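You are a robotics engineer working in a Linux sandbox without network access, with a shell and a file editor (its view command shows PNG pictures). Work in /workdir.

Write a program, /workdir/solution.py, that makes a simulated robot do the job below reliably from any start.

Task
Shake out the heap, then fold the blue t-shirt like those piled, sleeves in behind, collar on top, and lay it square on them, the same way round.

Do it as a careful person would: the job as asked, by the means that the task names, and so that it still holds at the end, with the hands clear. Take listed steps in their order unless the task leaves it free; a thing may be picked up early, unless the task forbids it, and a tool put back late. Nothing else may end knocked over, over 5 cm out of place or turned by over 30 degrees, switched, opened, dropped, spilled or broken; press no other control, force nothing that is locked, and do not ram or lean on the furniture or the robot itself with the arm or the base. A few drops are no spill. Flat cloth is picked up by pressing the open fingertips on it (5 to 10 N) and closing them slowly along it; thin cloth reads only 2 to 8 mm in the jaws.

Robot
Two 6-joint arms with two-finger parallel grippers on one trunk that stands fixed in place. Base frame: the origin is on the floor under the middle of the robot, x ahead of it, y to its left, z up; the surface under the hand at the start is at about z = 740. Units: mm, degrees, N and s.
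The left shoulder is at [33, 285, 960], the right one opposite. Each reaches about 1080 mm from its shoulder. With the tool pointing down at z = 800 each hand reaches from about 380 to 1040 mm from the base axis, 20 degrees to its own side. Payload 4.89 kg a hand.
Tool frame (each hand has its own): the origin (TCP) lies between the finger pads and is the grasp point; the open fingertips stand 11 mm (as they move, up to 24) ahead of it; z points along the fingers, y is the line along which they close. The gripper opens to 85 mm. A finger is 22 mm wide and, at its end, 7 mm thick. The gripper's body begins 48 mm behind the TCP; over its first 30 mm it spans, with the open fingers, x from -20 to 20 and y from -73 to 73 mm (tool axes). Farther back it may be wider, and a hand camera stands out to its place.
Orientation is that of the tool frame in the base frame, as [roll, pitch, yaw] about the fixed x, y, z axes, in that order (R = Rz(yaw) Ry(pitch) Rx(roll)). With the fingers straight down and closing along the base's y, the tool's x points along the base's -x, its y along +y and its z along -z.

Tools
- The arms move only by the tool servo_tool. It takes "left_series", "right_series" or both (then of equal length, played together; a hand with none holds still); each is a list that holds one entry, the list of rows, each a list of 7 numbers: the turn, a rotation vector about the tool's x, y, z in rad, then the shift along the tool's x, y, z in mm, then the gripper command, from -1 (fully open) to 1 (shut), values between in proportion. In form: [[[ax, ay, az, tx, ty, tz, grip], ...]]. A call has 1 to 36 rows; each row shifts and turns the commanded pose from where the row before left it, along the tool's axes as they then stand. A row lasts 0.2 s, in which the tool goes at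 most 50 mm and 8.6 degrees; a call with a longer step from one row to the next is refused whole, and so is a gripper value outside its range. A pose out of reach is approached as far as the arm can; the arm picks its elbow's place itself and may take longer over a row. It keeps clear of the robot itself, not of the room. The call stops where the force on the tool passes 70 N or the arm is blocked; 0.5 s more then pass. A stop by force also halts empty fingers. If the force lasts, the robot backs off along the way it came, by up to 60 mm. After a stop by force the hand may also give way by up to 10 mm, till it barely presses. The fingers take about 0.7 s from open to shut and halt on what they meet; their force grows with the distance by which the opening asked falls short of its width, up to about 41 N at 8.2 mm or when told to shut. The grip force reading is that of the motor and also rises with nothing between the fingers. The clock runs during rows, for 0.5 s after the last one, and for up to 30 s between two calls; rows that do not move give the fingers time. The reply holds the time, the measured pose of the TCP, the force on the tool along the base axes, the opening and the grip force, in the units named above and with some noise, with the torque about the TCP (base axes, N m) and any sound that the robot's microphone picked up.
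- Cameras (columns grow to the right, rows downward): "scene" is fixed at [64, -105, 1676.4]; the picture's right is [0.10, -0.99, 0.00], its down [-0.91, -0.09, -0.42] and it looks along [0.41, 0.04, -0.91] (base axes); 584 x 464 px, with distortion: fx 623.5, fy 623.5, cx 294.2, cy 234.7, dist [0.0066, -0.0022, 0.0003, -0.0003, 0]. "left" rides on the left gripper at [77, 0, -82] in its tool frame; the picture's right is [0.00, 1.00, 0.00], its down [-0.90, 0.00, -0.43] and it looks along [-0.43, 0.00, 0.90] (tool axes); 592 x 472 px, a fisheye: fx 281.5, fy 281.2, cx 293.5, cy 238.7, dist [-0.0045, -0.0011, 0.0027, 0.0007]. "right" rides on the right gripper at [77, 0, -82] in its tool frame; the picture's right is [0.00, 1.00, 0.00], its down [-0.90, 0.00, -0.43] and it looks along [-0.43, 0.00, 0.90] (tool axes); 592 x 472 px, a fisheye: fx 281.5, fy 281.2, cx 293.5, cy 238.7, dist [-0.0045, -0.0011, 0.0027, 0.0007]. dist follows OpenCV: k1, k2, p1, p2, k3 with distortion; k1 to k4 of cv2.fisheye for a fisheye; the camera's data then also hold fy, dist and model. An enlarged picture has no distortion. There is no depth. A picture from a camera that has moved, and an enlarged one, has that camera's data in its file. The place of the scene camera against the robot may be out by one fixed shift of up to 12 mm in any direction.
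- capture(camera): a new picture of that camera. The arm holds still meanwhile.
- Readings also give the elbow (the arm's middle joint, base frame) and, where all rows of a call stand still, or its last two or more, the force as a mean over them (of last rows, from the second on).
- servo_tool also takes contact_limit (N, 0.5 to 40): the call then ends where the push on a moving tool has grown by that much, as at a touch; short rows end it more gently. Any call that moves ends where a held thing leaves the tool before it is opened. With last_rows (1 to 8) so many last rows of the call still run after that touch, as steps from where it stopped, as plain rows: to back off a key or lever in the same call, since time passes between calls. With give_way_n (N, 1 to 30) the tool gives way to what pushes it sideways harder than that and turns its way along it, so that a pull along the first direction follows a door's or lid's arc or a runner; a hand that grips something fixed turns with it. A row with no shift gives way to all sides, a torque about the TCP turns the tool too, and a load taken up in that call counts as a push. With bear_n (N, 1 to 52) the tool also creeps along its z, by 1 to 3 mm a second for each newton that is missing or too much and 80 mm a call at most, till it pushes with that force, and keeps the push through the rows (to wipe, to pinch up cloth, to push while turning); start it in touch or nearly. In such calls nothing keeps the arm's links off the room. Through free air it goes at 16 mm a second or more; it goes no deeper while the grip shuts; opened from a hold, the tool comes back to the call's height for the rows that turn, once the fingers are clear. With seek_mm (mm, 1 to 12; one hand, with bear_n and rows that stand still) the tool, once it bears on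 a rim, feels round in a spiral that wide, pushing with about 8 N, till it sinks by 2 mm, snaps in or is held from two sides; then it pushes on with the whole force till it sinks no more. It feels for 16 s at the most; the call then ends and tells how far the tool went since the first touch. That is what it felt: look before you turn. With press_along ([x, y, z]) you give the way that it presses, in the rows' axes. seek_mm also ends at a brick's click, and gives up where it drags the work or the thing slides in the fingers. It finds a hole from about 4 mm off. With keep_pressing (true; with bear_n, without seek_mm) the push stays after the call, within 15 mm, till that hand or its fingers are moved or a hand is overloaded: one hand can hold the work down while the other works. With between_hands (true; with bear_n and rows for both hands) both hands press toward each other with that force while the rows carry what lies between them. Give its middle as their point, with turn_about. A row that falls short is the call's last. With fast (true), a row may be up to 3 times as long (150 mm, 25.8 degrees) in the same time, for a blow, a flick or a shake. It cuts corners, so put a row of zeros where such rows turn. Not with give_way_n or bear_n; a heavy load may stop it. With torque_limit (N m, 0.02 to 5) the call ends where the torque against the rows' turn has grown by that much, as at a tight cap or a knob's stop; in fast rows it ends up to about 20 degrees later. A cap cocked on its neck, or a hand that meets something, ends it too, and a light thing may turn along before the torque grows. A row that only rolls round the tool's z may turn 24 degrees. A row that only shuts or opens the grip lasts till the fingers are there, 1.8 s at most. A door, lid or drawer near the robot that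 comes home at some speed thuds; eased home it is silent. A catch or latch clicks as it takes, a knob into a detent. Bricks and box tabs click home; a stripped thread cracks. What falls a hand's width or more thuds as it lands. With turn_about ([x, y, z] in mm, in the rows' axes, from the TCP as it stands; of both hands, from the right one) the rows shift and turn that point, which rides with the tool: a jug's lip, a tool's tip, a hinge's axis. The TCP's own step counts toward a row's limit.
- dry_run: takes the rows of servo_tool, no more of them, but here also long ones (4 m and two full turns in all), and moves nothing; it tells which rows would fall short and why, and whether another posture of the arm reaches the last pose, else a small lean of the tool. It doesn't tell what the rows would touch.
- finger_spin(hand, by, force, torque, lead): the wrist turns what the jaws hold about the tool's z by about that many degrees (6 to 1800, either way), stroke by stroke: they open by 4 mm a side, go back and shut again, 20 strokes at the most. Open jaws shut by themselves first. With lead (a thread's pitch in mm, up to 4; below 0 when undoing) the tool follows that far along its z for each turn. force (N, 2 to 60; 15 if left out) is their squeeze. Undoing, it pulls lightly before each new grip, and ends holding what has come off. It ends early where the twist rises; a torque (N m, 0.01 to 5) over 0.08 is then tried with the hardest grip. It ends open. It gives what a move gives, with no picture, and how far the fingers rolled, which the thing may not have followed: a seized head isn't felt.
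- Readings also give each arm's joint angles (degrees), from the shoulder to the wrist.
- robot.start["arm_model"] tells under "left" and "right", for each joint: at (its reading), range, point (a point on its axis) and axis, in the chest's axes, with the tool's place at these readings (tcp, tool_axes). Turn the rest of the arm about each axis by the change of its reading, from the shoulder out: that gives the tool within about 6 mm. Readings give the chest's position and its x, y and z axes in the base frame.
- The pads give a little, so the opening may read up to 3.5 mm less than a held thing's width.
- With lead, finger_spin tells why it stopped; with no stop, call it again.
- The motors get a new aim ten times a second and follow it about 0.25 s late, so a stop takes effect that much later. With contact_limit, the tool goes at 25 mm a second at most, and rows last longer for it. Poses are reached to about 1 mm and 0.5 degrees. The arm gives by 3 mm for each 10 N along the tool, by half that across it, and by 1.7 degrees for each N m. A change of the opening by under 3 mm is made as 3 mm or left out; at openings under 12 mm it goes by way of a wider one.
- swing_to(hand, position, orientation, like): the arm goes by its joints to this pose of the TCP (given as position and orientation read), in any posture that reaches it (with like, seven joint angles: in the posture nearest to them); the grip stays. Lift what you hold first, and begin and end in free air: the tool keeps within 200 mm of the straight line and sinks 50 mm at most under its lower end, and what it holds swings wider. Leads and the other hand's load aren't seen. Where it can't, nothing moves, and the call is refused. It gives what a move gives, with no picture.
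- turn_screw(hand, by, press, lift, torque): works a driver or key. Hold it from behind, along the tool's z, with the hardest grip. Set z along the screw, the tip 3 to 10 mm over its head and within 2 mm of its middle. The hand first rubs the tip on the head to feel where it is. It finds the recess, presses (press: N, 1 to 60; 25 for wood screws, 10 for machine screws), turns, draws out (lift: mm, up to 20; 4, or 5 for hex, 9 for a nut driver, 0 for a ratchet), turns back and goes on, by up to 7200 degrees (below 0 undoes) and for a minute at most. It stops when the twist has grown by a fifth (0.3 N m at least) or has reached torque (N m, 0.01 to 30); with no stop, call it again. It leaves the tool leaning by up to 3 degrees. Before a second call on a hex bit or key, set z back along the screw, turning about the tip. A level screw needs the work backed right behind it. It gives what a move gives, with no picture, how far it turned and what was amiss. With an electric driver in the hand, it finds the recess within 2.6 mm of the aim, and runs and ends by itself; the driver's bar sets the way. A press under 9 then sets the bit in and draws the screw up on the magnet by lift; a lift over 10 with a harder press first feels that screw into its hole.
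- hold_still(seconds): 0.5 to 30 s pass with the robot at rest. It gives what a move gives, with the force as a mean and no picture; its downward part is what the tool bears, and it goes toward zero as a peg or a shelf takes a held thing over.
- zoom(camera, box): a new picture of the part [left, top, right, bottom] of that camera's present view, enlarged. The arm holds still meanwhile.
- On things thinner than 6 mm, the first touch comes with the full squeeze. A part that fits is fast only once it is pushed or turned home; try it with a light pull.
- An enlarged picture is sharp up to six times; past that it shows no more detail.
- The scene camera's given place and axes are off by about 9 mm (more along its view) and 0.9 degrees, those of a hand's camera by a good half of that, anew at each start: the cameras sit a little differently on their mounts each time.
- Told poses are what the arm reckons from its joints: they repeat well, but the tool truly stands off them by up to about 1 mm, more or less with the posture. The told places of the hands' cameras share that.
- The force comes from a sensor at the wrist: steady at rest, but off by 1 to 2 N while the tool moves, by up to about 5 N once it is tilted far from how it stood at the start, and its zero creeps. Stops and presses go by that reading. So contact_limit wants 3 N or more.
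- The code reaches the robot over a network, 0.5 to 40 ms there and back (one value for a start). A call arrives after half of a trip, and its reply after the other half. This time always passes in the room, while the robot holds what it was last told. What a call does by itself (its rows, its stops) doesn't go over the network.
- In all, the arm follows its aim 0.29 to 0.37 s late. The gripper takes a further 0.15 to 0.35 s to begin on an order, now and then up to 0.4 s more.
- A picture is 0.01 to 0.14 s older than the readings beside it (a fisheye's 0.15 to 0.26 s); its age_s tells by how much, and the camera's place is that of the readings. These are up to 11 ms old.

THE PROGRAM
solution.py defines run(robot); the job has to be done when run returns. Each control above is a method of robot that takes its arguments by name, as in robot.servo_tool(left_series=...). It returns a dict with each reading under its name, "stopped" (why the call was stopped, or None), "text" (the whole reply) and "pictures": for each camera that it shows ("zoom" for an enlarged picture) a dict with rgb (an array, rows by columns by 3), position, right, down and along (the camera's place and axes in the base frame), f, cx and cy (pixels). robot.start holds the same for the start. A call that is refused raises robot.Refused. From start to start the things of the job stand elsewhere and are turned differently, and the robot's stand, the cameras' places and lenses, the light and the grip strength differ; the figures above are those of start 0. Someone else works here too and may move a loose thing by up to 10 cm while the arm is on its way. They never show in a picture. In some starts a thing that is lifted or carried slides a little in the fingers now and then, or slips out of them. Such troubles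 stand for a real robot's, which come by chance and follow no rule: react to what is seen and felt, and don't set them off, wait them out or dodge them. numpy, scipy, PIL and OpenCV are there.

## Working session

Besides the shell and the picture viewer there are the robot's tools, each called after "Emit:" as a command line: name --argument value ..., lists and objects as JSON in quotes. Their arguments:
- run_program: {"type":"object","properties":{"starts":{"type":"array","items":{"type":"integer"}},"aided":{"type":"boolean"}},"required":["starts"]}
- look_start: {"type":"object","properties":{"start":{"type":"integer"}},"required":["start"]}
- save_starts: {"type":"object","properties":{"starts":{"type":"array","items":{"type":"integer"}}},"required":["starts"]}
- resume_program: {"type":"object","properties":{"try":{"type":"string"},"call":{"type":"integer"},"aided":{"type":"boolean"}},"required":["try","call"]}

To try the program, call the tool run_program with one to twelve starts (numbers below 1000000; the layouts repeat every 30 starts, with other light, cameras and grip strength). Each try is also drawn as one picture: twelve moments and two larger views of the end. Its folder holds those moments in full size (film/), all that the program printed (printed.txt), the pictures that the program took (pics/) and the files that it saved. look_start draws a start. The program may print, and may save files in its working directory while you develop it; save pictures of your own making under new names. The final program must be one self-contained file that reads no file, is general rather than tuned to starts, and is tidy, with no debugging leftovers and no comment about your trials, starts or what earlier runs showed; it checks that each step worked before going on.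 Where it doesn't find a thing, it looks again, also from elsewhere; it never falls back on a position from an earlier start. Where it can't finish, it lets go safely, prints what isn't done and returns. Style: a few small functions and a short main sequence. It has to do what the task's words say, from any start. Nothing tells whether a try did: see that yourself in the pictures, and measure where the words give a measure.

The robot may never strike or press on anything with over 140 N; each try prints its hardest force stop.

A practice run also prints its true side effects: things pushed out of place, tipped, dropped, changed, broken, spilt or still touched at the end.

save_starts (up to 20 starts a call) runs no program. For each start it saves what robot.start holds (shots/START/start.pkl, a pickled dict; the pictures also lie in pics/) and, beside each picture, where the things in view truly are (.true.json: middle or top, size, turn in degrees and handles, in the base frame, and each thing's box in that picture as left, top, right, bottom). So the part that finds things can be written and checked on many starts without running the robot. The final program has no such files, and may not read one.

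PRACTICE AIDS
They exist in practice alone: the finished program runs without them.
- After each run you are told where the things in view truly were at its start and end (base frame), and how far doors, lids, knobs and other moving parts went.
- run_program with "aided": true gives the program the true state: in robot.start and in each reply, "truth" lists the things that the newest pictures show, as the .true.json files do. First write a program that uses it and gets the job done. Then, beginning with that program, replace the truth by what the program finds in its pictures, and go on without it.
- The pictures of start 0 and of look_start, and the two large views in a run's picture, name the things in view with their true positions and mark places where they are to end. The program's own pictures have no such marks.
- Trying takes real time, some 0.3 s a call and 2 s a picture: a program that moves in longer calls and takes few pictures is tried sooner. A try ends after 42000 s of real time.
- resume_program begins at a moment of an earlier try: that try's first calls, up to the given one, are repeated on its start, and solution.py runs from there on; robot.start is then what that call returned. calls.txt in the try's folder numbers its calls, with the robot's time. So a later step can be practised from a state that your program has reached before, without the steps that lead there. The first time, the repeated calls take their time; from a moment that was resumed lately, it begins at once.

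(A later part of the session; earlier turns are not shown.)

View /workdir/runs/010_start5/film.png

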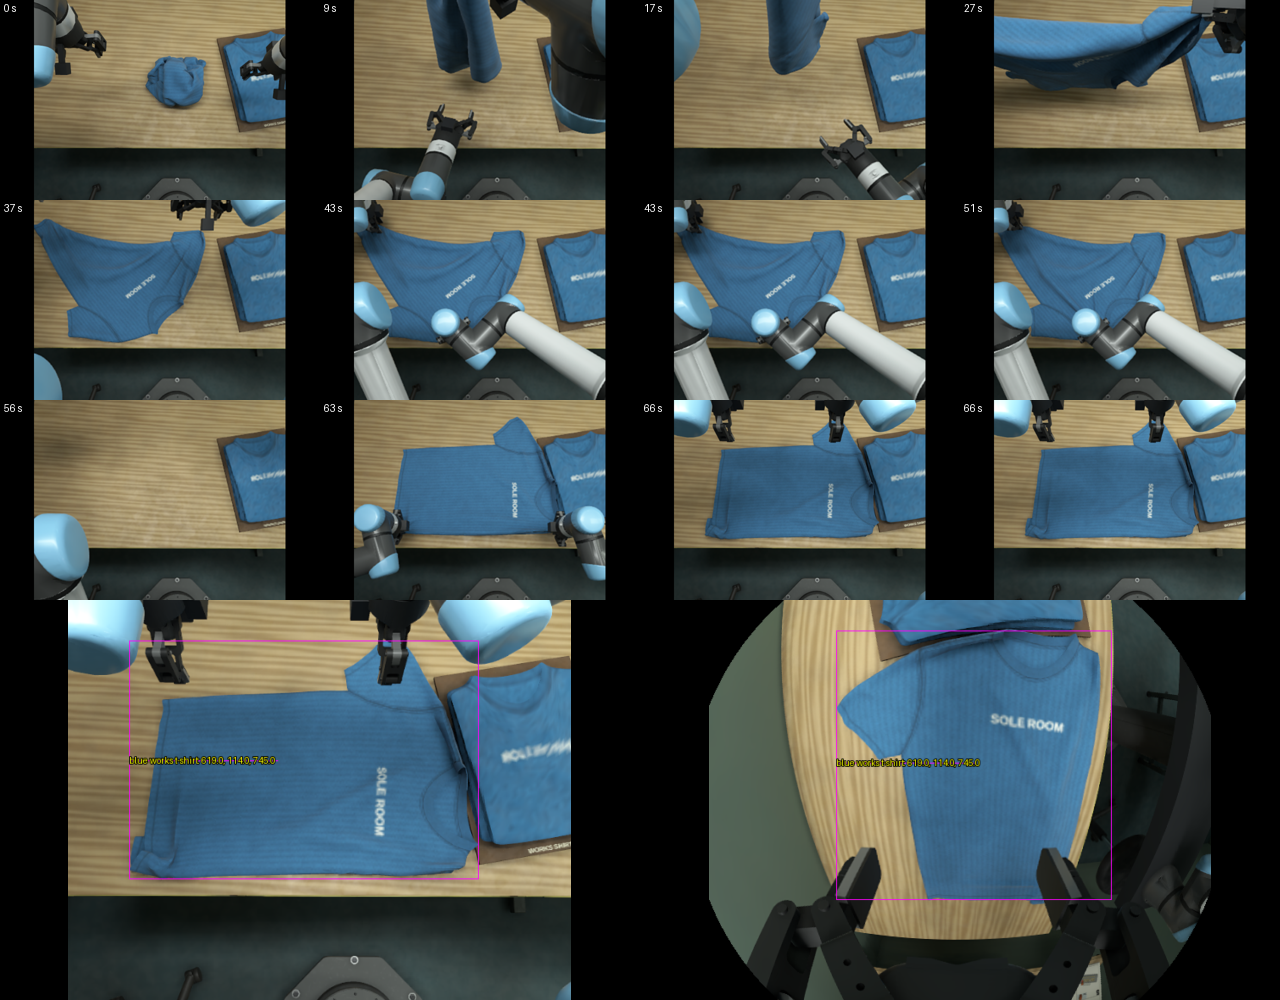

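```bash
cd /workdir; ls; ls dev; cat dev/mk.sh; cat dev/p1_arms.py
```

```text
dev
out
pics
runs
shots
solution.py
start0
debug.py
e1.py
e2.py
e3.py
e4.py
geo.py
kin.py
lay.py
layouts.py
lib0.py
lib1.py
m2.py
m3.py
mk.sh
mock.py
mont.py
mont2.py
p1_arms.py
p2_see.py
p3_shirt.py
p4_do.py
show.py
t1.py
t2.py
t3.py
cd /workdir/dev; cat p1_arms.py p2_see.py p3_shirt.py p4_do.py debug.py $1 > ../solution.py
"""Shake out the t-shirt, fold it like those on the pile and lay it on them."""
import cv2
import numpy as np
from scipy.spatial import cKDTree
from scipy.spatial.transform import Rotation

TABLE = 740.0
LEFT, RIGHT = HANDS = ("left", "right")
SIDE = {LEFT: 1, RIGHT: -1}
ARM_BASE = {LEFT: np.array([60.0, 420.0, 960.0]), RIGHT: np.array([60.0, -420.0, 960.0])}
TIP = 24.0          # shut fingertips ahead of the TCP
OPEN = 85.0
BITE = 40.0         # opening with which flat cloth is pinched


class Trouble(Exception):
    """A step did not work; the hands let go and the shirt is looked at anew."""


def unit(degrees):
    a = np.radians(degrees)
    return np.array([np.cos(a), np.sin(a)])


def bearing(v):
    return np.degrees(np.arctan2(v[1], v[0]))


def across(v):
    """v turned a quarter to the left."""
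    return np.stack([-v[..., 1], v[..., 0]], -1)


# ---------------------------------------------------------------- the arms
# A pose is [x, y, z of the shut fingertips, yaw, lean towards x, lean towards y].

def attitude(p):
    lean = Rotation.from_rotvec([p[5], -p[4], 0], degrees=True)
    return lean * Rotation.from_euler("ZY", [p[3], 180], degrees=True)


def heading(hand, xy):
    """Bearing of the plane in which the arm reaches for xy."""
    d = np.asarray(xy)[:2] - ARM_BASE[hand][:2]
    return bearing(d) + SIDE[hand] * np.degrees(np.arcsin(min(1, 134 / np.hypot(*d))))


def extension(hand, tip, way, leans):
    """Distance from shoulder to wrist for each lean of the fingers towards `way`."""
    a = np.radians(leans)[:, None]
    along = np.sin(a) * np.r_[way, 0] - np.cos(a) * [0, 0, 1]
    w = tip - (242 + TIP) * along - ARM_BASE[hand]
    r = np.maximum(np.hypot(w[:, 0], w[:, 1]), 135)
    plane = np.arctan2(w[:, 1], w[:, 0]) + SIDE[hand] * np.arcsin(134 / r)
    pitch = np.arctan2(along[:, 0] * np.cos(plane) + along[:, 1] * np.sin(plane), -along[:, 2])
    return np.hypot(np.sqrt(r * r - 134 ** 2) - 100 * np.cos(pitch), w[:, 2] - 100 * np.sin(pitch))


def pose(hand, xy, z, yaw, level=False):
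    """Fingers down, leaning no more than reach asks; `level` keeps both tips equally high."""
    tip = np.array([xy[0], xy[1], z], float)
    plane = heading(hand, tip)
    yaw = np.clip(yaw, plane - 160, plane + 160)
    way = unit(yaw if level else plane)
    leans = np.arange(-34.0, 35) if level else np.arange(-30.0, 100)
    ext = extension(hand, tip, way, leans)
    strain = np.maximum(ext - 785, 0) + np.maximum(270 - ext, 0)
    return np.r_[tip, yaw, way * leans[np.argmin(strain + 0.3 * np.abs(leans))]]


def farthest(hand, y, radius):
    """The greatest x at this y within `radius` of the arm's base."""
    base = ARM_BASE[hand]
    return base[0] + np.sqrt(max(radius ** 2 - (y - base[1]) ** 2, 0))


class Arms:
    def __init__(self, robot):
        self.robot, self.reading = robot, robot.start
        self.opening = {h: OPEN if self.width(h) > 12 else 0.0 for h in HANDS}
        self.pose = {h: self.measured(h) for h in HANDS}

    def width(self, hand):
        return self.reading[hand + "_grip_width"]

    def holds(self, hand):
        return self.opening[hand] == 0 and self.width(hand) > 0.4

    def force(self, hand):
        return np.array(self.reading[hand + "_force"], float)

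    def tool(self, hand):
        turn = Rotation.from_euler("xyz", self.reading[hand + "_orientation"], degrees=True)
        return np.array(self.reading[hand + "_position"], float), turn

    def measured(self, hand):
        tcp, turn = self.tool(hand)
        along = turn.apply([0, 0, 1])
        lean = unit(bearing(along)) * np.degrees(np.arccos(np.clip(-along[2], -1, 1)))
        upright = Rotation.from_rotvec([-lean[1], lean[0], 0], degrees=True) * turn
        plane = heading(hand, tcp)
        yaw = plane + (bearing(upright.apply([-1, 0, 0])) - plane + 180) % 360 - 180
        return np.r_[tcp + TIP * along, yaw, lean]

    def rows(self, hand, track):
        at, turn = self.tool(hand)
        last, rows = self.pose[hand], []
        for p, opening in track:
            step = np.zeros(6)
            if not np.array_equal(p, last):
                aim = attitude(p)
                tcp = p[:3] - aim.apply([0, 0, TIP])
                step = np.r_[(turn.inv() * aim).as_rotvec(), turn.inv().apply(tcp - at)]
                at, turn, last = tcp, aim, p
            rows.append([*step.tolist(), float(1 - 2 * opening / OPEN)])
        return rows

    def go(self, *legs, **options):
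        """Each leg is a dict: a pose for left and right, `grip` ({hand: opening}), `step` (mm a row)."""
        now, opening = dict(self.pose), dict(self.opening)
        hands = [h for h in HANDS if any(h in leg or h in leg.get("grip", ()) for leg in legs)]
        tracks = {h: [] for h in hands}
        for leg in legs:
            opening.update(leg.get("grip", {}))
            gap = {h: leg.get(h, now[h]) - now[h] for h in hands}
            n = max(max(np.linalg.norm(g[:3]) / leg.get("step", 90), np.linalg.norm(g[3:]) / 18)
                    for g in gap.values())
            n = max(1, int(np.ceil(n - 0.1)))
            for h in hands:
                tracks[h] += [(now[h] + gap[h] * (k / n), opening[h]) for k in range(1, n + 1)]
                now[h] = tracks[h][-1][0]
        for first in range(0, len(tracks[hands[0]]), 36):
            self.play({h: t[first:first + 36] for h, t in tracks.items()}, options or {"fast": True})

    def play(self, tracks, options):
        series = {h + "_series": [self.rows(h, t)] for h, t in tracks.items()}
        try:
            self.reading = self.robot.servo_tool(**series, **options)
        except self.robot.Refused as why:
            self.pose = {h: self.measured(h) for h in HANDS}
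            raise Trouble(f"a move was refused: {why}")
        stopped = self.reading["stopped"]
        for h, track in tracks.items():
            self.pose[h], self.opening[h] = track[-1]
            if stopped or np.linalg.norm((self.measured(h) - self.pose[h])[:3]) > 4:
                self.pose[h] = self.measured(h)
            if stopped:
                self.opening[h] = min(self.width(h), OPEN) if self.width(h) > 12 else 0.0
        if stopped:
            raise Trouble(stopped)

    def picture(self, camera):
        return self.robot.capture(camera=camera)["pictures"][camera]
```

```bash
cd /workdir; cat dev/p2_see.py; cat dev/p3_shirt.py
```

```text
# ---------------------------------------------------------------- seeing

CELL = 2.0
GRID = np.stack(np.meshgrid(np.arange(100, 1300, CELL), np.arange(-860, 940, CELL), indexing="ij"), -1)

# Half of the flat shirt's outline: mm to the side of its middle, mm down from the collar.
COLLAR, SHOULDER, ARMPIT, HEM = (78, -4), (204, 63), (234, 284), (228, 690)
UPPER = [(-78, -4), (0, 6), COLLAR, SHOULDER, (339, 215), (281, 301), ARMPIT, (232, 420)]
CORNER = [(230, 550), HEM, (90, 690)]
FOLDED = [(0, 8), (70, 0), (85, 14), (137, 22), (137, 352), (0, 352)]


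def project(pic, points):
    """Pixel of each point in a hand's fisheye picture, and whether it lies in view."""
    d = points - np.asarray(pic["position"])
    x, y, z = d @ np.asarray(pic["right"]), d @ np.asarray(pic["down"]), d @ np.asarray(pic["along"])
    r = np.hypot(x, y) + 1e-9
    angle = np.arctan2(r, z)
    scale = angle * np.polyval([*pic["dist"][::-1], 1], angle ** 2) / r
    u, v = pic["cx"] + pic["f"] * x * scale, pic["cy"] + pic["fy"] * y * scale
    rows, columns = pic["rgb"].shape[:2]
    return u, v, (angle < 1.0) & (u > 1) & (v > 1) & (u < columns - 2) & (v < rows - 2)


def blueness(pic):
    """log(blue / red), balanced on the wood; nan on the dark fingers."""
    rgb = cv2.GaussianBlur(np.asarray(pic["rgb"], np.float32), (0, 0), 0.7) + 3
    blue, bright = np.log(rgb[..., 2] / rgb[..., 0]), rgb.max(2)
    wood = (blue < -0.2) & (bright > 90)
    if wood.sum() > 3000:
        blue -= np.median(blue[wood]) + 0.41
    dark = (bright < 0.3 * np.percentile(bright, 90)) & (blue < 0.55)
    blue[cv2.dilate(cv2.morphologyEx(dark.astype("u1"), cv2.MORPH_OPEN, disc(4)), disc(4)) > 0] = np.nan
    return blue


def disc(mm):
    return cv2.getStructuringElement(cv2.MORPH_ELLIPSE, (2 * int(mm / CELL) + 1,) * 2)


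def plan(pics, z):
    """Blueness of the plane at height z on GRID, from the picture that sees each place best."""
    points = np.dstack([GRID[::4, ::4], np.full(GRID[::4, ::4].shape[:2], z)])
    fine = [(np.indices(GRID.shape[:2])[k] / 4).astype("f4") for k in (1, 0)]
    total, weights = 0, 0
    for pic in pics:
        u, v, seen = project(pic, points)
        worth = seen * (np.linalg.norm(points - np.asarray(pic["position"]), axis=2) / 500) ** -16
        u, v, worth = (cv2.remap(a.astype("f4"), *fine, cv2.INTER_LINEAR) for a in (u, v, worth))
        blue = cv2.remap(blueness(pic), u, v, cv2.INTER_LINEAR, borderValue=np.nan)
        worth[np.isnan(blue)] = 0
        total, weights = total + np.nan_to_num(blue) * worth, weights + worth
    return np.where(weights > 0, total / np.maximum(weights, 1e-30), np.nan)


def largest(mask):
    count, labels, stats, _ = cv2.connectedComponentsWithStats(mask.astype("u1"))
    return labels == 1 + np.argmax(stats[1:, cv2.CC_STAT_AREA]) if count > 1 else labels > 0


def filled(mask):
    outlines, _ = cv2.findContours(mask.astype("u1"), cv2.RETR_EXTERNAL, cv2.CHAIN_APPROX_NONE)
    return cv2.drawContours(np.zeros(mask.shape, "u1"), outlines, -1, 1, -1) > 0


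def blue_parts(blue):
    core = cv2.morphologyEx((blue > 0.45).astype("u1"), cv2.MORPH_OPEN, disc(4))
    return (cv2.dilate(core, disc(4)) > 0) & (blue > 0.12)


def rim(mask, blue):
    """Points and outward normals of the mask's outline where it borders on wood."""
    outlines, _ = cv2.findContours(mask.astype("u1"), cv2.RETR_EXTERNAL, cv2.CHAIN_APPROX_NONE)
    j, i = np.vstack([o[::2, 0] for o in outlines]).T
    slope = np.stack([g[i, j] for g in np.gradient(cv2.GaussianBlur(mask.astype("f4"), (0, 0), 2.5))], -1)
    normals = -slope / (np.linalg.norm(slope, axis=1, keepdims=True) + 1e-9)
    points = GRID[i, j] + normals * CELL / 2
    real = at(blue, points + 7 * normals) < -0.1
    return points[real], normals[real]


def at(chart, points):
    cells = np.clip(np.round((points - GRID[0, 0]) / CELL).astype(int), 0, np.array(chart.shape) - 1)
    return chart[cells[..., 0], cells[..., 1]]


def turned(points, degrees):
    c, s = unit(degrees)
    return np.asarray(points, float) @ np.array([[c, s], [-s, c]])


def pattern(corners, side=1):
    """Points and outward normals along a line of corners, in a frame whose x points to the collar."""
    corners = np.array([(-down, side * out) for out, down in corners], float)
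    points, normals = [], []
    for a, b in zip(corners, corners[1:]):
        length = np.linalg.norm(b - a)
        n = int(np.ceil(length / 12))
        points += [a + (b - a) * (k + 0.5) / n for k in range(n)]
        normals += [-side * across((b - a) / length)] * n
    return np.array(points), np.array(normals)


class Match:
    """A pattern drawn onto an outline: its origin, the bearing of its x and the share of it that fits."""

    def __init__(self, edge, shape, centre, angle):
        points, normals = edge
        tree, middle = cKDTree(np.c_[points, 14 * normals]), shape[0].mean(0)
        for limit in (25, 20, 16, 13, 11, 11, 11):
            own, facing = turned(shape[0] - middle, angle), turned(shape[1], angle)
            distance, k = tree.query(np.c_[centre + own, 14 * facing])
            fits = distance < limit
            lever = np.c_[facing, np.sum(across(own) * facing, 1) / 100][fits]
            off = np.sum((points[k] - centre - own) * facing, 1)[fits]
            shift = np.linalg.solve(lever.T @ lever + 0.3 * np.eye(3), lever.T @ off)
            centre, angle = centre + shift[:2], angle + np.degrees(shift[2] / 100)
        self.origin, self.angle = centre - turned(middle, angle), angle
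        self.share, self.misfit = fits.mean(), np.minimum(distance, 11).mean()

    def place(self, out, down):
        return self.origin + turned(np.stack([-np.asarray(down), out], -1), self.angle)


def matches(edge, shape, angles, about=None, count=8):
    """The likeliest places of a pattern on an outline, found by votes."""
    points, normals = edge[0][::2], edge[1][::2]
    peaks = []
    for angle in angles if len(points) > 20 else ():
        i, j = np.nonzero(normals @ turned(shape[1], angle).T > 0.93)
        votes = points[i] - turned(shape[0] - shape[0].mean(0), angle)[j]
        if about is not None:
            votes = votes[np.linalg.norm(votes - about, axis=1) < 110]
        box = np.histogram2d(*votes.T, bins=(120, 180), range=((100, 1300), (-860, 940)))[0]
        box = cv2.GaussianBlur(box, (3, 3), 0.8)
        k = np.unravel_index(np.argmax(box), box.shape)
        peaks.append((-box[k], angle, GRID[0, 0] + 10 * np.array(k) + 5))
    return [Match(edge, shape, centre, angle) for _, angle, centre in sorted(peaks)[:count]]


class Pile:
    """The folded shirts: middle, bearing of the collar, size and height of the top."""

    def __init__(self, pics, top=TABLE + 45):
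        blue = plan(pics, top - 6)
        mask = blue_parts(blue)
        if not mask.any():
            raise Trouble("the pile is not in view")
        edge, shape = rim(mask, blue), [np.vstack(a) for a in zip(pattern(FOLDED), pattern(FOLDED, -1))]
        found = matches(edge, shape, range(0, 360, 4))
        found += [Match(edge, shape, m.origin + turned(shape[0].mean(0), m.angle), m.angle + 180) for m in found]
        best = min(found, key=lambda m: m.misfit, default=None)
        if best is None or best.share < 0.5:
            raise Trouble("the pile is not in view")
        self.angle, self.top, self.share = (best.angle + 180) % 360 - 180, top, best.share
        points, normals = turned(edge[0] - best.origin, -best.angle), turned(edge[1], -best.angle)

        def side(axis, sign, expected):
            own = points[(sign * normals[:, axis] > 0.8) & (np.abs(points[:, axis] - expected) < 15)
                         & (np.abs(points - [-FOLDED[-1][1] / 2, 0]) < 200).all(1), axis]
            return sign * np.percentile(sign * own, 85 if expected == 0 else 50) if len(own) > 10 else expected

        half, length = FOLDED[-2]
        collar, fold, left, right = side(0, 1, 0), side(0, -1, -length), side(1, 1, half), side(1, -1, -half)
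        self.length, self.width = collar - fold, left - right
        self.centre = best.place((left + right) / 2, -(collar + fold) / 2)
        self.left = self.centre[1] + np.abs(unit(self.angle)[::-1]) @ [self.length, self.width] / 2

    def covers(self, margin):
        own = np.abs(turned(GRID - self.centre, -self.angle))
        return (own[..., 0] < self.length / 2 + margin) & (own[..., 1] < self.width / 2 + margin)


class Bench:
    """The table's edges and the pile."""

    def __init__(self, pics):
        blue = plan(pics, TABLE)
        wood = largest(cv2.morphologyEx((blue < -0.2).astype("u1"), cv2.MORPH_OPEN, disc(10)))
        xs, ys = GRID[wood.sum(1) * CELL > 250, 0, 0], GRID[0, wood.sum(0) * CELL > 200, 1]
        if not len(xs) or not len(ys):
            raise Trouble("the table is not in view")
        self.near, self.far, self.left = xs[0], xs[-1], ys[-1]
        self.pile = Pile([p for p in pics if p["position"][1] < 0])


class Shirt:
    """The loose shirt as seen from above."""

    def __init__(self, pics, bench, z=TABLE + 5):
        self.blue = plan(pics, z)
        beyond = (GRID[..., 0] > bench.far + 40) | (GRID[..., 1] > bench.left + 40)
        self.blue[bench.pile.covers(22) | beyond | (GRID[..., 0] < bench.near - 60)] = np.nan
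        parts = blue_parts(self.blue)
        self.mask = filled(largest(cv2.morphologyEx(parts.astype("u1"), cv2.MORPH_CLOSE, disc(6))))
        self.points = GRID[self.mask]
        if len(self.points) * CELL ** 2 < 6000:
            raise Trouble("the shirt is not in view")
        self.edge = rim(self.mask, self.blue)
        self.depth = cv2.distanceTransform(self.mask.astype("u1"), cv2.DIST_L2, 5) * CELL
        shade = cv2.medianBlur((np.nan_to_num(self.blue, nan=1).clip(0, 1) * 255).astype("u1"), 31) / 255
        self.lettering = GRID[(self.depth > 8) & (self.blue < shade - 0.3)]

    def tip(self, score, inset=14):
        """The point, a little inside the outline, at which `score` is highest."""
        inside = GRID[self.depth >= min(inset, self.depth.max())]
        return inside[np.argmax(score(inside))]

    def last_cloth(self, start, way, inset):
        """Going from `start` along `way`: the point that lies `inset` before the cloth ends."""
        line = start + np.arange(0, 160.0)[:, None] * way
        return line[np.argmin(np.r_[at(self.mask, line[:-1]), False])] - inset * way

    def flanks(self):
        """The sides of the shirt that lie flat from collar to armpit, the clearest first."""
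        found = []
        for side in (1, -1):
            fits = [Flank(self, m, side) for m in matches(self.edge, pattern(UPPER, side), range(0, 360, 6))]
            found += sorted(fits, key=lambda f: -f.score)[:1]
        return sorted(found, key=lambda f: -f.score)


class Flank:
    """One side of the shirt: shoulder, sleeve and side seam, and the hem's corner if it lies square."""

    def __init__(self, shirt, match, side):
        self.shirt, self.match, self.side = shirt, match, side
        self.up, self.out = unit(match.angle), side * unit(match.angle + 90)
        out, down = np.meshgrid(np.arange(0, 200, 20), np.arange(90, 500, 20))
        self.score = match.share - 2 * np.mean(at(shirt.blue, match.place(side * out, down)) < -0.1)
        shape = pattern(CORNER, side)
        expected = match.origin + turned(shape[0].mean(0), match.angle)
        corners = matches(shirt.edge, shape, match.angle + np.arange(-18, 19, 6), expected, 3)
        self.corner = min(corners, key=lambda m: m.misfit, default=None)
        own = turned(shirt.lettering - match.origin, -match.angle)
        self.lettering = np.sum((np.abs(own[:, 0] + 185) < 45) & (np.abs(own[:, 1]) < 110)) * CELL ** 2

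    def square(self):
        if self.corner is None or self.corner.share < 0.75:
            return False
        seam = self.corner.place(self.side * HEM[0], HEM[1]) - self.match.place(self.side * ARMPIT[0], ARMPIT[1])
        return abs(np.linalg.norm(seam) - HEM[1] + ARMPIT[1]) < 40 and abs(seam @ self.out) < 45

    def shoulder(self, out):
        return self.shirt.last_cloth(self.match.place(self.side * out, 100), self.up, 20)

    def hem(self, out):
        return self.shirt.last_cloth(self.corner.place(self.side * out, HEM[1] - 60), -unit(self.corner.angle), 20)

    def hem_corner(self):
        expected = self.match.place(self.side * HEM[0], HEM[1])
        return self.shirt.tip(lambda p: p @ (0.5 * self.out - self.up) - 1e3 * (np.linalg.norm(p - expected, axis=1) > 170))


class Strip:
    """The shirt with both sides folded in, measured along its length from the collar."""

    def __init__(self, shirt):
        centre = shirt.points.mean(0)
        up = np.linalg.eigh(np.cov((shirt.points - centre).T))[1][:, 1]
        self.lettering = len(shirt.lettering) * CELL ** 2
        if self.lettering and (np.median(shirt.lettering, 0) - centre) @ up < 0:
            up = -up
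        points = turned(shirt.points - centre, -bearing(up))
        collar, hem = np.percentile(points[:, 0], [99.9, 0.6]) + [1, -4]
        stations = np.linspace(collar - 50, hem + 25, 40)
        slices = [points[np.abs(points[:, 0] - s) < 4, 1] for s in stations]
        sides = [np.array([f(s) if len(s) else 0 for s in slices]) for f in (np.max, np.min)]
        lines = [robust_line(stations, s) for s in sides]
        self.bulge = max(np.max(sign * (s - np.polyval(line, stations))) for sign, s, line in zip((1, -1), sides, lines))
        self.hollow = max(np.max(sign * (np.polyval(line, stations) - s)) for sign, s, line in zip((1, -1), sides, lines))
        middle, self.widths = (lines[0] + lines[1]) / 2, lines[0] - lines[1] + [0, CELL]
        self.up = turned(unit(np.degrees(np.arctan(middle[0]))), bearing(up))
        self.collar = centre + turned([collar, np.polyval(middle, collar)], bearing(up))
        self.length, self.start = collar - hem, collar
        own = turned(shirt.lettering - self.collar, -bearing(self.up))
        self.off_centre = np.mean(np.percentile(own[:, 1], [3, 97])) if self.lettering else np.inf

    def width(self, down):
        return np.polyval(self.widths, self.start - down)

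    def place(self, out, down):
        return self.collar - down * self.up + out * across(self.up)


def robust_line(x, y):
    weights = np.ones(len(x))
    for _ in range(8):
        line = np.polyfit(x, y, 1, w=weights)
        weights = 1 / np.hypot(y - np.polyval(line, x), 3)
    return line
```

```bash
cd /workdir; cat dev/p4_do.py; cat dev/debug.py; cat dev/e4.py
```

```text
# ---------------------------------------------------------------- handling

def look_poses(bench):
    """Both cameras look down on the free part of the table, each from its own end."""
    middle = (max(bench.near, 330) + bench.far) / 2 - 40
    y = bench.pile.left + 170
    return {LEFT: pose(LEFT, (min(middle, 780), bench.left - 210), TABLE + 340, -90),
            RIGHT: pose(RIGHT, (min(middle, farthest(RIGHT, y, 790)), y), TABLE + 340, 90)}


def let_go(arms, bench, slide=(0, 0)):
    """Open a little, slide off the cloth and rise to look."""
    ends = {h: arms.pose[h] + [*slide, 6, 0, 0, 0] for h in HANDS}
    arms.go({"grip": dict.fromkeys(HANDS, 30.0)}, dict(ends, step=30),
            {h: pose(h, p, p[2] + 70, p[3]) for h, p in ends.items()},
            dict(look_poses(bench), grip=dict.fromkeys(HANDS, OPEN)))


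def look(arms, bench):
    return Shirt([arms.picture(h) for h in HANDS], bench)


def easy_yaw(hand, xy, yaw):
    """This yaw, unless the hand has to lean along its arm to get there."""
    return yaw if not pose(hand, xy, TABLE + 90, yaw)[4:].any() else heading(hand, xy)


def pinch(arms, spots, z=TABLE, bite=BITE):
    """Press the open fingertips on the cloth at each hand's (xy, yaw) and close them along it."""
    def over(height):
        return {h: pose(h, xy, z + height, yaw, level=True) for h, (xy, yaw) in spots.items()}

    arms.go(dict(over(90), grip=dict.fromkeys(spots, bite)), dict(over(25), step=70), over(6))
    closing = [{"grip": dict.fromkeys(spots, w)} for w in (bite, bite, *np.linspace(bite, 13, RAMP)[1:], 0.0)]
    arms.go(*closing, bear_n=7)
    if not all(arms.holds(h) for h in spots):
        raise Trouble("the pinch took no cloth")


class Hold:
    """Both hands on the cloth: the line between them is carried about as one."""

    def __init__(self, arms):
        self.arms = arms
        left, right = arms.pose[LEFT], arms.pose[RIGHT]
        self.centre, self.z = (left + right)[:2] / 2, (left + right)[2] / 2
        self.span, self.angle = np.linalg.norm((left - right)[:2]), bearing(left - right)
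        self.yaw = {LEFT: -180, RIGHT: 0}

    def to(self, centre=None, z=None, step=90, dip=0, **changes):
        """A leg to a new place; the left hand goes `dip` lower than the right."""
        vars(self).update(changes)
        self.centre = self.centre if centre is None else np.asarray(centre, float)
        self.z = self.z if z is None else z
        half = unit(self.angle) * self.span / 2
        leg = {h: pose(h, self.centre + SIDE[h] * half, self.z - dip * (h == LEFT), self.angle + self.yaw[h])
               for h in HANDS}
        return dict(leg, step=step)

    def go(self, *legs):
        self.arms.go(*legs)
        if not all(self.arms.holds(h) for h in HANDS):
            raise Trouble("the cloth slipped from the fingers")

    def lift(self, centre, z, angle=90):
        start, turn = np.r_[self.centre, self.z + 50], angle - self.angle
        legs = [self.to(z=self.z + 50)]
        for share in (0.33, 0.67, 1):
            place = start + (np.r_[centre, z] - start) * [share, share, min(1, 1.25 * share)]
            legs.append(self.to(place[:2], place[2], angle=angle - turn * (1 - share)))
        return legs

    def pull(self):
        return (self.arms.force(RIGHT) - self.arms.force(LEFT))[:2] @ unit(self.angle) / 2

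    def stretch(self, most):
        """Draw the hands apart until the cloth between them is taut."""
        slack = self.pull()
        while self.span < most and self.pull() - slack < TAUT:
            step = 35 if self.pull() - slack < 0.6 else 15
            self.go(self.to(self.centre - unit(self.angle) * step / 2, span=self.span + step))
            note("stretch", self.span, self.pull(), slack)  #DBG

    def shake(self):
        z = self.z
        return [self.to(z=z + rise, step=130) for rise in (110, 0, 110, 0, 0, 0)]


def spread(arms, bench, way, most):
    """Lift what both hands hold, stretch and shake it, and lay it flat moving along x (way is 1 or -1)."""
    hold, drop = Hold(arms), 520
    y = min(bench.pile.left + 40 + hold.span / 2, bench.left - 90 - hold.span / 2)
    reach = min(bench.far - 65, farthest(RIGHT, y - hold.span / 2, 1000))
    ends = (max(reach - drop - 60, 330), reach) if way > 0 else (reach, max(bench.near + 20, reach - drop - 40, 360))
    hold.span -= 30
    hold.go(*hold.lift((ends[0], y), TABLE + drop))
    hold.stretch(most)
    y = hold.centre[1]
    legs = hold.shake()
    for share, height in ((0.12, 0.93), (0.55, 0.5), (0.92, 0.13)):
        legs.append(hold.to((np.interp(share, (0, 1), ends), y), TABLE + height * drop, step=60))
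    hold.go(*legs, hold.to((ends[1], y), TABLE + 16, step=45))
    let_go(arms, bench, (20 * way, 0))


def fold_sides(arms, bench, flank, width):
    """Lift the shirt along one fold line and lay it down over its other side, both sleeves behind."""
    way = 1 if flank.out[0] > 0 else -1
    shoulder, hem = flank.shoulder(width / 2), flank.hem((width - TAPER) / 2)
    line = bearing(hem - shoulder)
    note("fold", shoulder, hem, way)  #DBG
    pinch(arms, {LEFT: (hem, line - 180), RIGHT: (shoulder, line)})
    hold = Hold(arms)
    y = min(bench.pile.left + 70 + hold.span / 2, bench.left - 75 - hold.span / 2)
    near = min(farthest(RIGHT, y, 865), farthest(LEFT, y, 860) - width, bench.far - width - 90)
    near = max(near, bench.near + 30)
    crease = near if way > 0 else near + width
    hang, flap = width - BITE / 2, UPPER[4][0] - width / 2
    hold.span -= 20
    hold.go(*hold.lift((crease + way * flap, y), TABLE + hang + flap + 25))
    hold.stretch(hold.span + 60)
    y = hold.centre[1]
    hold.go(*hold.shake(),
            hold.to((crease + way * flap, y), TABLE + hang + flap, step=45, dip=TAPER / 2),
            hold.to((crease, y), TABLE + hang, step=45, dip=TAPER), hold.to(dip=TAPER),
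            hold.to((crease + way * (hang - 30), y), TABLE + 40, step=45, angle=90 + way * np.degrees(TAPER / hold.span)),
            hold.to((crease + way * (hang - TAPER / 2 - 4), y), TABLE + 16, step=30))
    let_go(arms, bench, (25 * way, 0))


def lay_on_pile(arms, bench, strip):
    """Lift the strip by its middle, so that it folds in half, and lay it on the pile, collar on top."""
    pile = bench.pile
    length = max(pile.length + 6, (strip.length + 20) / 2)
    out, yaw = strip.width(length) / 2 - 16, bearing(strip.up) + 90
    pinch(arms, {h: (strip.place(SIDE[h] * out, length), yaw) for h in HANDS}, TABLE + 4)
    hold, hang, up = Hold(arms), length - BITE / 2, unit(pile.angle)
    hold.yaw = {LEFT: 0, RIGHT: 0}
    end = pile.centre - up * (length / 2 - BITE / 2)
    start, z = end + up * hang, pile.top + hang + 25
    hold.go(hold.to(z=hold.z + 40, step=40), hold.to(z=z - 40, step=70), *hold.lift(start, z, pile.angle + 90)[1:],
            hold.to(), hold.to(), hold.to())
    snap(arms, "over pile")  #DBG
    hold.go(hold.to(end + up * (hang - 30), z - 25, step=30), hold.to(end + up * 25, pile.top + 60, step=45),
            hold.to(end, pile.top + 22, step=30))
    slide = -up * 25
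    ends = {h: arms.pose[h] + [*slide, 8, 0, 0, 0] for h in HANDS}
    arms.go({"grip": dict.fromkeys(HANDS, 30.0)}, dict(ends, step=30),
            {h: pose(h, p, p[2] + 80, p[3]) for h, p in ends.items()},
            {LEFT: pose(LEFT, (600, pile.left + 250), TABLE + 380, 0), RIGHT: pile_pose(pile), "grip": dict.fromkeys(HANDS, OPEN)})


def pile_pose(pile):
    return pose(RIGHT, pile.centre - [10, 0], TABLE + 380, 0)


def survey(arms):
    arms.go({h: pose(h, (540, 260 * SIDE[h]), TABLE + 460, 0) for h in HANDS} | {"grip": dict.fromkeys(HANDS, OPEN)})
    return [arms.picture(h) for h in HANDS]


RAMP, TAUT, TAPER = 3, 1.5, 30


import pickle, time
np.set_printoptions(precision=1, suppress=True, linewidth=200)
def note(*a):
    with open('log.txt', 'a') as f: print(*[round(float(x), 2) if isinstance(x, (float, np.floating)) else x for x in a], file=f)
def snap(arms, tag, cams=('scene', 'right')):
    note('snap', tag)
    for c in cams: arms.picture(c)
class Logged:
    def __init__(s, robot):
        s.r, s.start, s.Refused, s.n, s.t = robot, robot.start, robot.Refused, 0, robot.start.get('time', 0); s.t0 = time.time()
    def servo_tool(s, **k):
        t = time.time(); r = s.r.servo_tool(**k); s.n += 1
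        n = len(next(v for a, v in k.items() if 'series' in a)[0])
        note(f"#{s.n} rows {n}{' bear' if 'bear_n' in k else ''} t={r['time']:.1f} (+{r['time']-s.t:.1f}) real {time.time()-t:.0f}",
             *[f"|{h[0]} {np.round(r[h+'_position']).astype(int)} F{np.array(r[h+'_force'])} w{r[h+'_grip_width']:.1f}" for h in HANDS if h+'_series' in k], r['stopped'] or '')
        if r['stopped'] or 'bear_n' in k: open('texts.txt', 'a').write(f"#{s.n}\n{r['text']}\n")
        s.t = r['time']; return r
    def keep(s, r, c):
        s.n += 1; tr = [t for t in r.get('truth') or [] if 'works' in t['name']]
        if type(s.r).__name__ != 'Mock':
            pickle.dump(dict(pic=r['pictures'][c], truth=tr[0] if tr else None, time=r.get('time')), open(f'c{s.n:03d}_{c}.pkl', 'wb'))
        note(f'#{s.n} cap {c}', *([np.array(tr[0]['own_corners']).astype(int).tolist(), tr[0]['neck'], tr[0]['lies_open']] if tr and c == 'right' else []))
        return r
    def capture(s, camera): return s.keep(s.r.capture(camera=camera), camera)
    def zoom(s, **k): return s.keep(s.r.zoom(**k), 'zoom')
    def __getattr__(s, k): return getattr(s.r, k)
def tell(shirt):
    fl = shirt.flanks()
    for f in fl: note('flank', f.side, 'score', f.score, 'share', f.match.share, f.match.origin, f.match.angle, 'corner', f.corner and f.corner.share, f.square(), 'letters', f.lettering)
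    return fl
def tell_strip(s):
    note('strip', s.collar, bearing(s.up), 'len', s.length, 'w', s.width(30), s.width(360), s.width(680), 'bulge', s.bulge, s.hollow, 'letters', s.lettering, 'off', s.off_centre)
def run(robot):
    arms = Arms(Logged(robot))
    bench = Bench(survey(arms)); note(bench.near, bench.far, bench.left, vars(bench.pile))
    arms.go(look_poses(bench))
    shirt = look(arms, bench); f = tell(shirt)[0]
    hem, sh = (f.hem_corner(), f.shoulder(140)) if f.score > .65 else (np.array([900., 635]), np.array([448., 228]))
    note('C1', hem, sh)
    if hem[1] > bench.left - 60: note('hem near the edge')
    line = bearing(hem - sh)
    pinch(arms, {LEFT: (hem, easy_yaw(LEFT, hem, -90)), RIGHT: (sh, easy_yaw(RIGHT, sh, line))})
    snap(arms, 'pinched', HANDS)
    spread(arms, bench, -1, 720)
    shirt = look(arms, bench); snap(arms, 'C1', ['scene']); fl = [f for f in tell(shirt) if f.square() and f.score > .6]
    if not fl: return
    fold_sides(arms, bench, fl[0], bench.pile.width + 5)
    shirt = look(arms, bench); snap(arms, 'C2', ['scene']); strip = Strip(shirt); tell_strip(strip)
    if strip.width(360) > 340 or strip.bulge > 60: return
    lay_on_pile(arms, bench, strip)
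    snap(arms, 'end', HANDS)
```

```bash
cd /workdir; cat dev/t3.py; cat dev/t2.py; cat dev/show.py; cat dev/lay.py | head -50; cat runs/010_start5/log.txt; ls runs/010_start5 runs/007* | head -60
```

```text
from t2 import *
from lay import LAY
L={v[0]:v for v in LAY.values()}; R=[]
for s in range(30):
    D=[d['pic'] for d in pics(glob.glob(f'/workdir/runs/00[789]_start{s}')[0]) if d['name'][:3]!='000' and 'right' in d['name']]
    row=[]
    for p in D:
        try: q=Pile([p]); row+=[*turned(q.centre-L[s][2:4],-L[s][4]),q.angle-L[s][4],q.length,q.width,q.share*100]
        except Trouble: row+=[np.nan]*6
    R.append(row)
np.set_printoptions(precision=0,suppress=True,linewidth=200); R=np.array(R); print(R[::2]); np.set_printoptions(precision=1); print(np.nanmedian(R,0)); print(np.nanstd(R,0))
import sys,glob,time; sys.path.insert(0,'/workdir/dev')
exec(open('/workdir/dev/p1_arms.py').read()+open('/workdir/dev/p2_see.py').read())
from show import pics,tile,label
def vis(blue):
    im=np.nan_to_num(np.clip((blue+.6)/1.5,0,1)*255).astype('u1'); im=np.dstack([im]*3); im[np.isnan(blue)]=(0,0,90); return im
def dots(im,P,c):
    for p in np.atleast_2d(P): cv2.circle(im,tuple(((p-GRID[0,0])/CELL).round().astype(int)[::-1].tolist()),2,c,-1)
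if __name__=='__main__':
  ims=[]
  for s in (5,29,3):
    D={d['name']:d['pic'] for d in pics(f'/workdir/runs/006_start{s}')}
    t=time.process_time(); blue=plan([D['027_left'],D['028_right']],744); t1=time.process_time()
    m=filled(largest(blue_parts(blue))); e=rim(m,blue); im=vis(blue); dots(im,e[0],(0,120,0))
    for side,c in((1,(0,0,255)),(-1,(255,0,0))):
        sh=pattern(UPPER,side); M=Match(e,sh,range(0,360,6)); dots(im,M.origin+turned(sh[0],M.angle),c); print(s,side,M.origin,M.angle,M.share)
    print(t1-t,time.process_time()-t1)
    ims.append(label(im[50:500,250:830][::-1,::-1],s))
  tile(ims,3)
import pickle,glob,sys,cv2,numpy as np
sys.path.insert(0,'/workdir/dev')
from geo import *
def load(pat):
    return [pickle.load(open(f,'rb')) for f in sorted(glob.glob(pat))]
def tile(ims,cols,out='/workdir/out/m.png'):
    h=max(i.shape[0] for i in ims);w=max(i.shape[1] for i in ims)
    ims=[np.pad(i,((0,h-i.shape[0]),(0,w-i.shape[1]),(0,0))) for i in ims]
    while len(ims)%cols: ims.append(ims[0]*0)
    cv2.imwrite(out,np.vstack([np.hstack(ims[i:i+cols]) for i in range(0,len(ims),cols)]))
def label(im,t):
    im=np.ascontiguousarray(im); cv2.putText(im,str(t),(5,20),0,0.6,(0,255,255),2); return im
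def marks(im,d,fn):
    if d.get('truth'):
        for i,p in enumerate(d['truth']['own_corners']+[d['truth']['neck']]):
            u,v=fn(np.array(p)); cv2.circle(im,(int(u),int(v)),4,(0,0,255),1); cv2.putText(im,'ABCDN'[i],(int(u)+4,int(v)),0,.45,(0,0,255),1)
    return im
def top(d,res=2.,xr=(200,1100),yr=(-250,750),z=745):
    im,ok=ortho(d['pic'],z,xr,yr,res); im=im[:,:,::-1].copy()
    return marks(im,d,lambda p:((yr[1]-p[1])/res,(xr[1]-p[0])/res))
def raw(d,flip=True):
    im=d['pic']['rgb'][:,:,::-1]; h,w=im.shape[:2]
    if flip: im=im[::-1,::-1]
    def fn(p):
        u,v,_=project(d['pic'],p); return (w-1-u,h-1-v) if flip else (u,v)
    return marks(im.copy(),d,fn)
import json
def pics(run):
    out=[]
    for f in sorted(glob.glob(f'{run}/pics/*.png')):
        p={k:(np.array(v) if isinstance(v,list) else v) for k,v in json.load(open(f[:-3]+'json')).items()}
        p['rgb']=cv2.imread(f)[:,:,::-1].copy(); out.append(dict(pic=p,name=f.split('/')[-1][:-4]))
    return out
LAY= {(366, 9): (0, 190, 497.0, -412.0, 17.0), (716, 63): (1, 445, 793.0, -360.0, 17.0), (654, -13): (2, 445, 785.0, -366.0, 13.0), (466, 52): (3, 255, 622.0, -337.0, -13.0), (722, 132): (4, 490, 753.0, -200.0, 9.0), (662, 38): (5, 390, 685.0, -319.0, 11.0), (679, 63): (6, 440, 713.0, -365.0, 9.0), (436, 23): (7, 190, 502.0, -410.0, -12.0), (456, 23): (8, 300, 636.0, -359.0, 14.0), (538, 156): (9, 350, 652.0, -205.0, 2.0), (604, 39): (10, 390, 724.0, -276.0, 19.0), (418, 34): (11, 190, 548.0, -408.0, 19.0), (628, 112): (12, 380, 719.0, -312.0, -6.0), (545, 34): (13, 280, 631.0, -276.0, -1.0), (676, 209): (14, 445, 817.0, -107.0, -1.0), (395, -168): (15, 195, 532.0, -537.0, 5.0), (714, 80): (16, 445, 742.0, -363.0, 11.0), (403, -110): (17, 195, 559.0, -408.0, 2.0), (462, -51): (18, 200, 521.0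, -439.0, -3.0), (534, -61): (19, 305, 656.0, -354.0, -9.0), (524, -74): (20, 295, 633.0, -411.0, 7.0), (488, 72): (21, 250, 500.0, -349.0, -6.0), (480, -94): (22, 250, 601.0, -406.0, 19.0), (536, -70): (23, 290, 658.0, -343.0, -9.0), (402, -159): (24, 200, 459.0, -433.0, 11.0), (556, 79): (25, 350, 680.0, -337.0, 13.0), (356, -78): (26, 200, 430.0, -522.0, -3.0), (441, -71): (27, 245, 540.0, -422.0, -5.0), (457, -47): (28, 170, 549.0, -411.0, -16.0), (478, 27): (29, 300, 562.0, -308.0, 5.0)}
#1 rows 4 t=38.5 (+1.5) real 3 |l [ 538  260 1224] F[-0.9 -0.3  1.3] w85.3 |r [ 538 -260 1225] F[ 0.  -0.4  0.4] w85.3 
#2 cap left
#3 cap right [[664, 417, 742], [898, 651, 763], [464, 417, 741], [851, -71, 762]] [516.0, 75.0, 743.0] 0.67
394.0 1106.0 508.0 {'angle': np.float64(10.835212567029856), 'top': 785.0, 'share': np.float64(0.9811320754716981), 'length': np.float64(348.7652610442087), 'width': np.float64(279.947056031515), 'centre': array([ 676.3, -318.9]), 'left': np.float64(-148.59516564310604)}
#4 rows 5 t=40.9 (+2.4) real 5 |l [ 710  298 1103] F[-0.7 -0.3  1.1] w85.3 |r [ 711   21 1102] F[-0.2 -0.1 -0.4] w85.3 
#5 cap left
#6 cap right [[664, 417, 742], [898, 651, 763], [464, 417, 741], [851, -71, 762]] [516.0, 75.0, 743.0] 0.67
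flank -1 score 0.98 share 0.99 [509.2  66.7] 221.99 corner 0.12 False letters 2408.0
flank 1 score 0.44 share 0.52 [488.6 508.2] 142.56 corner 0.71 False letters 0.0
C1 [902. 536.] [451.2 202.9]
hem near the edge
#7 rows 7 t=43.4 (+2.5) real 16 |l [901 538 770] F[-1.1  0.1  0.5] w40.8 |r [452 202 769] F[0.4 0.  0.2] w40.5 
#8 rows 5 bear t=51.0 (+7.6) real 208 |l [902 537 768] F[-1.7  0.2  7.2] w4.4 |r [452 202 766] F[ 1.5 -1.2  7.3] w4.1 
snap pinched
#9 cap left
#10 cap right [[664, 417, 742], [907, 647, 762], [464, 411, 741], [841, -77, 760]] [505.0, 88.0, 744.0] 0.65
#11 rows 14 t=55.3 (+4.3) real 100 |l [1004  404 1272] F[-2.4 -0.9  0.3] w4.1 |r [1001 -127 1267] F[-0.2  3.3 -1.6] w3.7 
#12 rows 1 t=56.0 (+0.7) real 20 |l [1002  401 1274] F[-1.3 -2.1 -0.8] w4.1 |r [1000 -163 1272] F[ 0.   4.9 -1.7] w3.7 
stretch 564.91 3.5 2.1
#13 rows 1 t=56.9 (+0.9) real 23 |l [1002  399 1275] F[-2.7 -3.1  0.4] w4.1 |r [1000 -180 1273] F[-0.1  6.5 -1.4] w3.7 
stretch 579.91 4.8 2.1
#14 rows 25 t=62.5 (+5.6) real 131 |l [462 405 778] F[ 0.5 -2.7  1.3] w4.1 |r [ 458 -176  781] F[0.7 3.4 0.3] w3.1 
#15 rows 8 t=66.2 (+3.7) real 51 |l [ 712  296 1103] F[0.4 0.3 0.7] w84.7 |r [ 714   22 1101] F[-0.1  0.6 -0.3] w85.3 
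#16 cap left
#17 cap right [[799, 439, 742], [495, 474, 742], [618, -49, 748], [930, -70, 753]] [572.0, -184.0, 752.0] 0.73
snap C1
#18 cap scene
flank 1 score 0.42 share 0.48 [832.8 388.5] 53.75 corner 0.08 False letters 0.0
flank -1 score 0.4 share 0.49 [407.5 368.5] 131.94 corner 1.0 False letters 0.0
runs/007_start0:
calls.txt
film
film.png
log.txt
pics
printed.txt
solution.py
truth.pkl

runs/007_start1:
calls.txt
film
film.png
log.txt
pics
printed.txt
solution.py
truth.pkl

runs/007_start2:
calls.txt
film
film.png
log.txt
pics
printed.txt
solution.py
truth.pkl

runs/007_start3:
calls.txt
film
film.png
log.txt
pics
printed.txt
solution.py
truth.pkl

runs/007_start4:
calls.txt
film
film.png
log.txt
pics
printed.txt
solution.py
truth.pkl

runs/007_start5:
calls.txt
film
film.png
log.txt
pics
printed.txt
solution.py
truth.pkl
```

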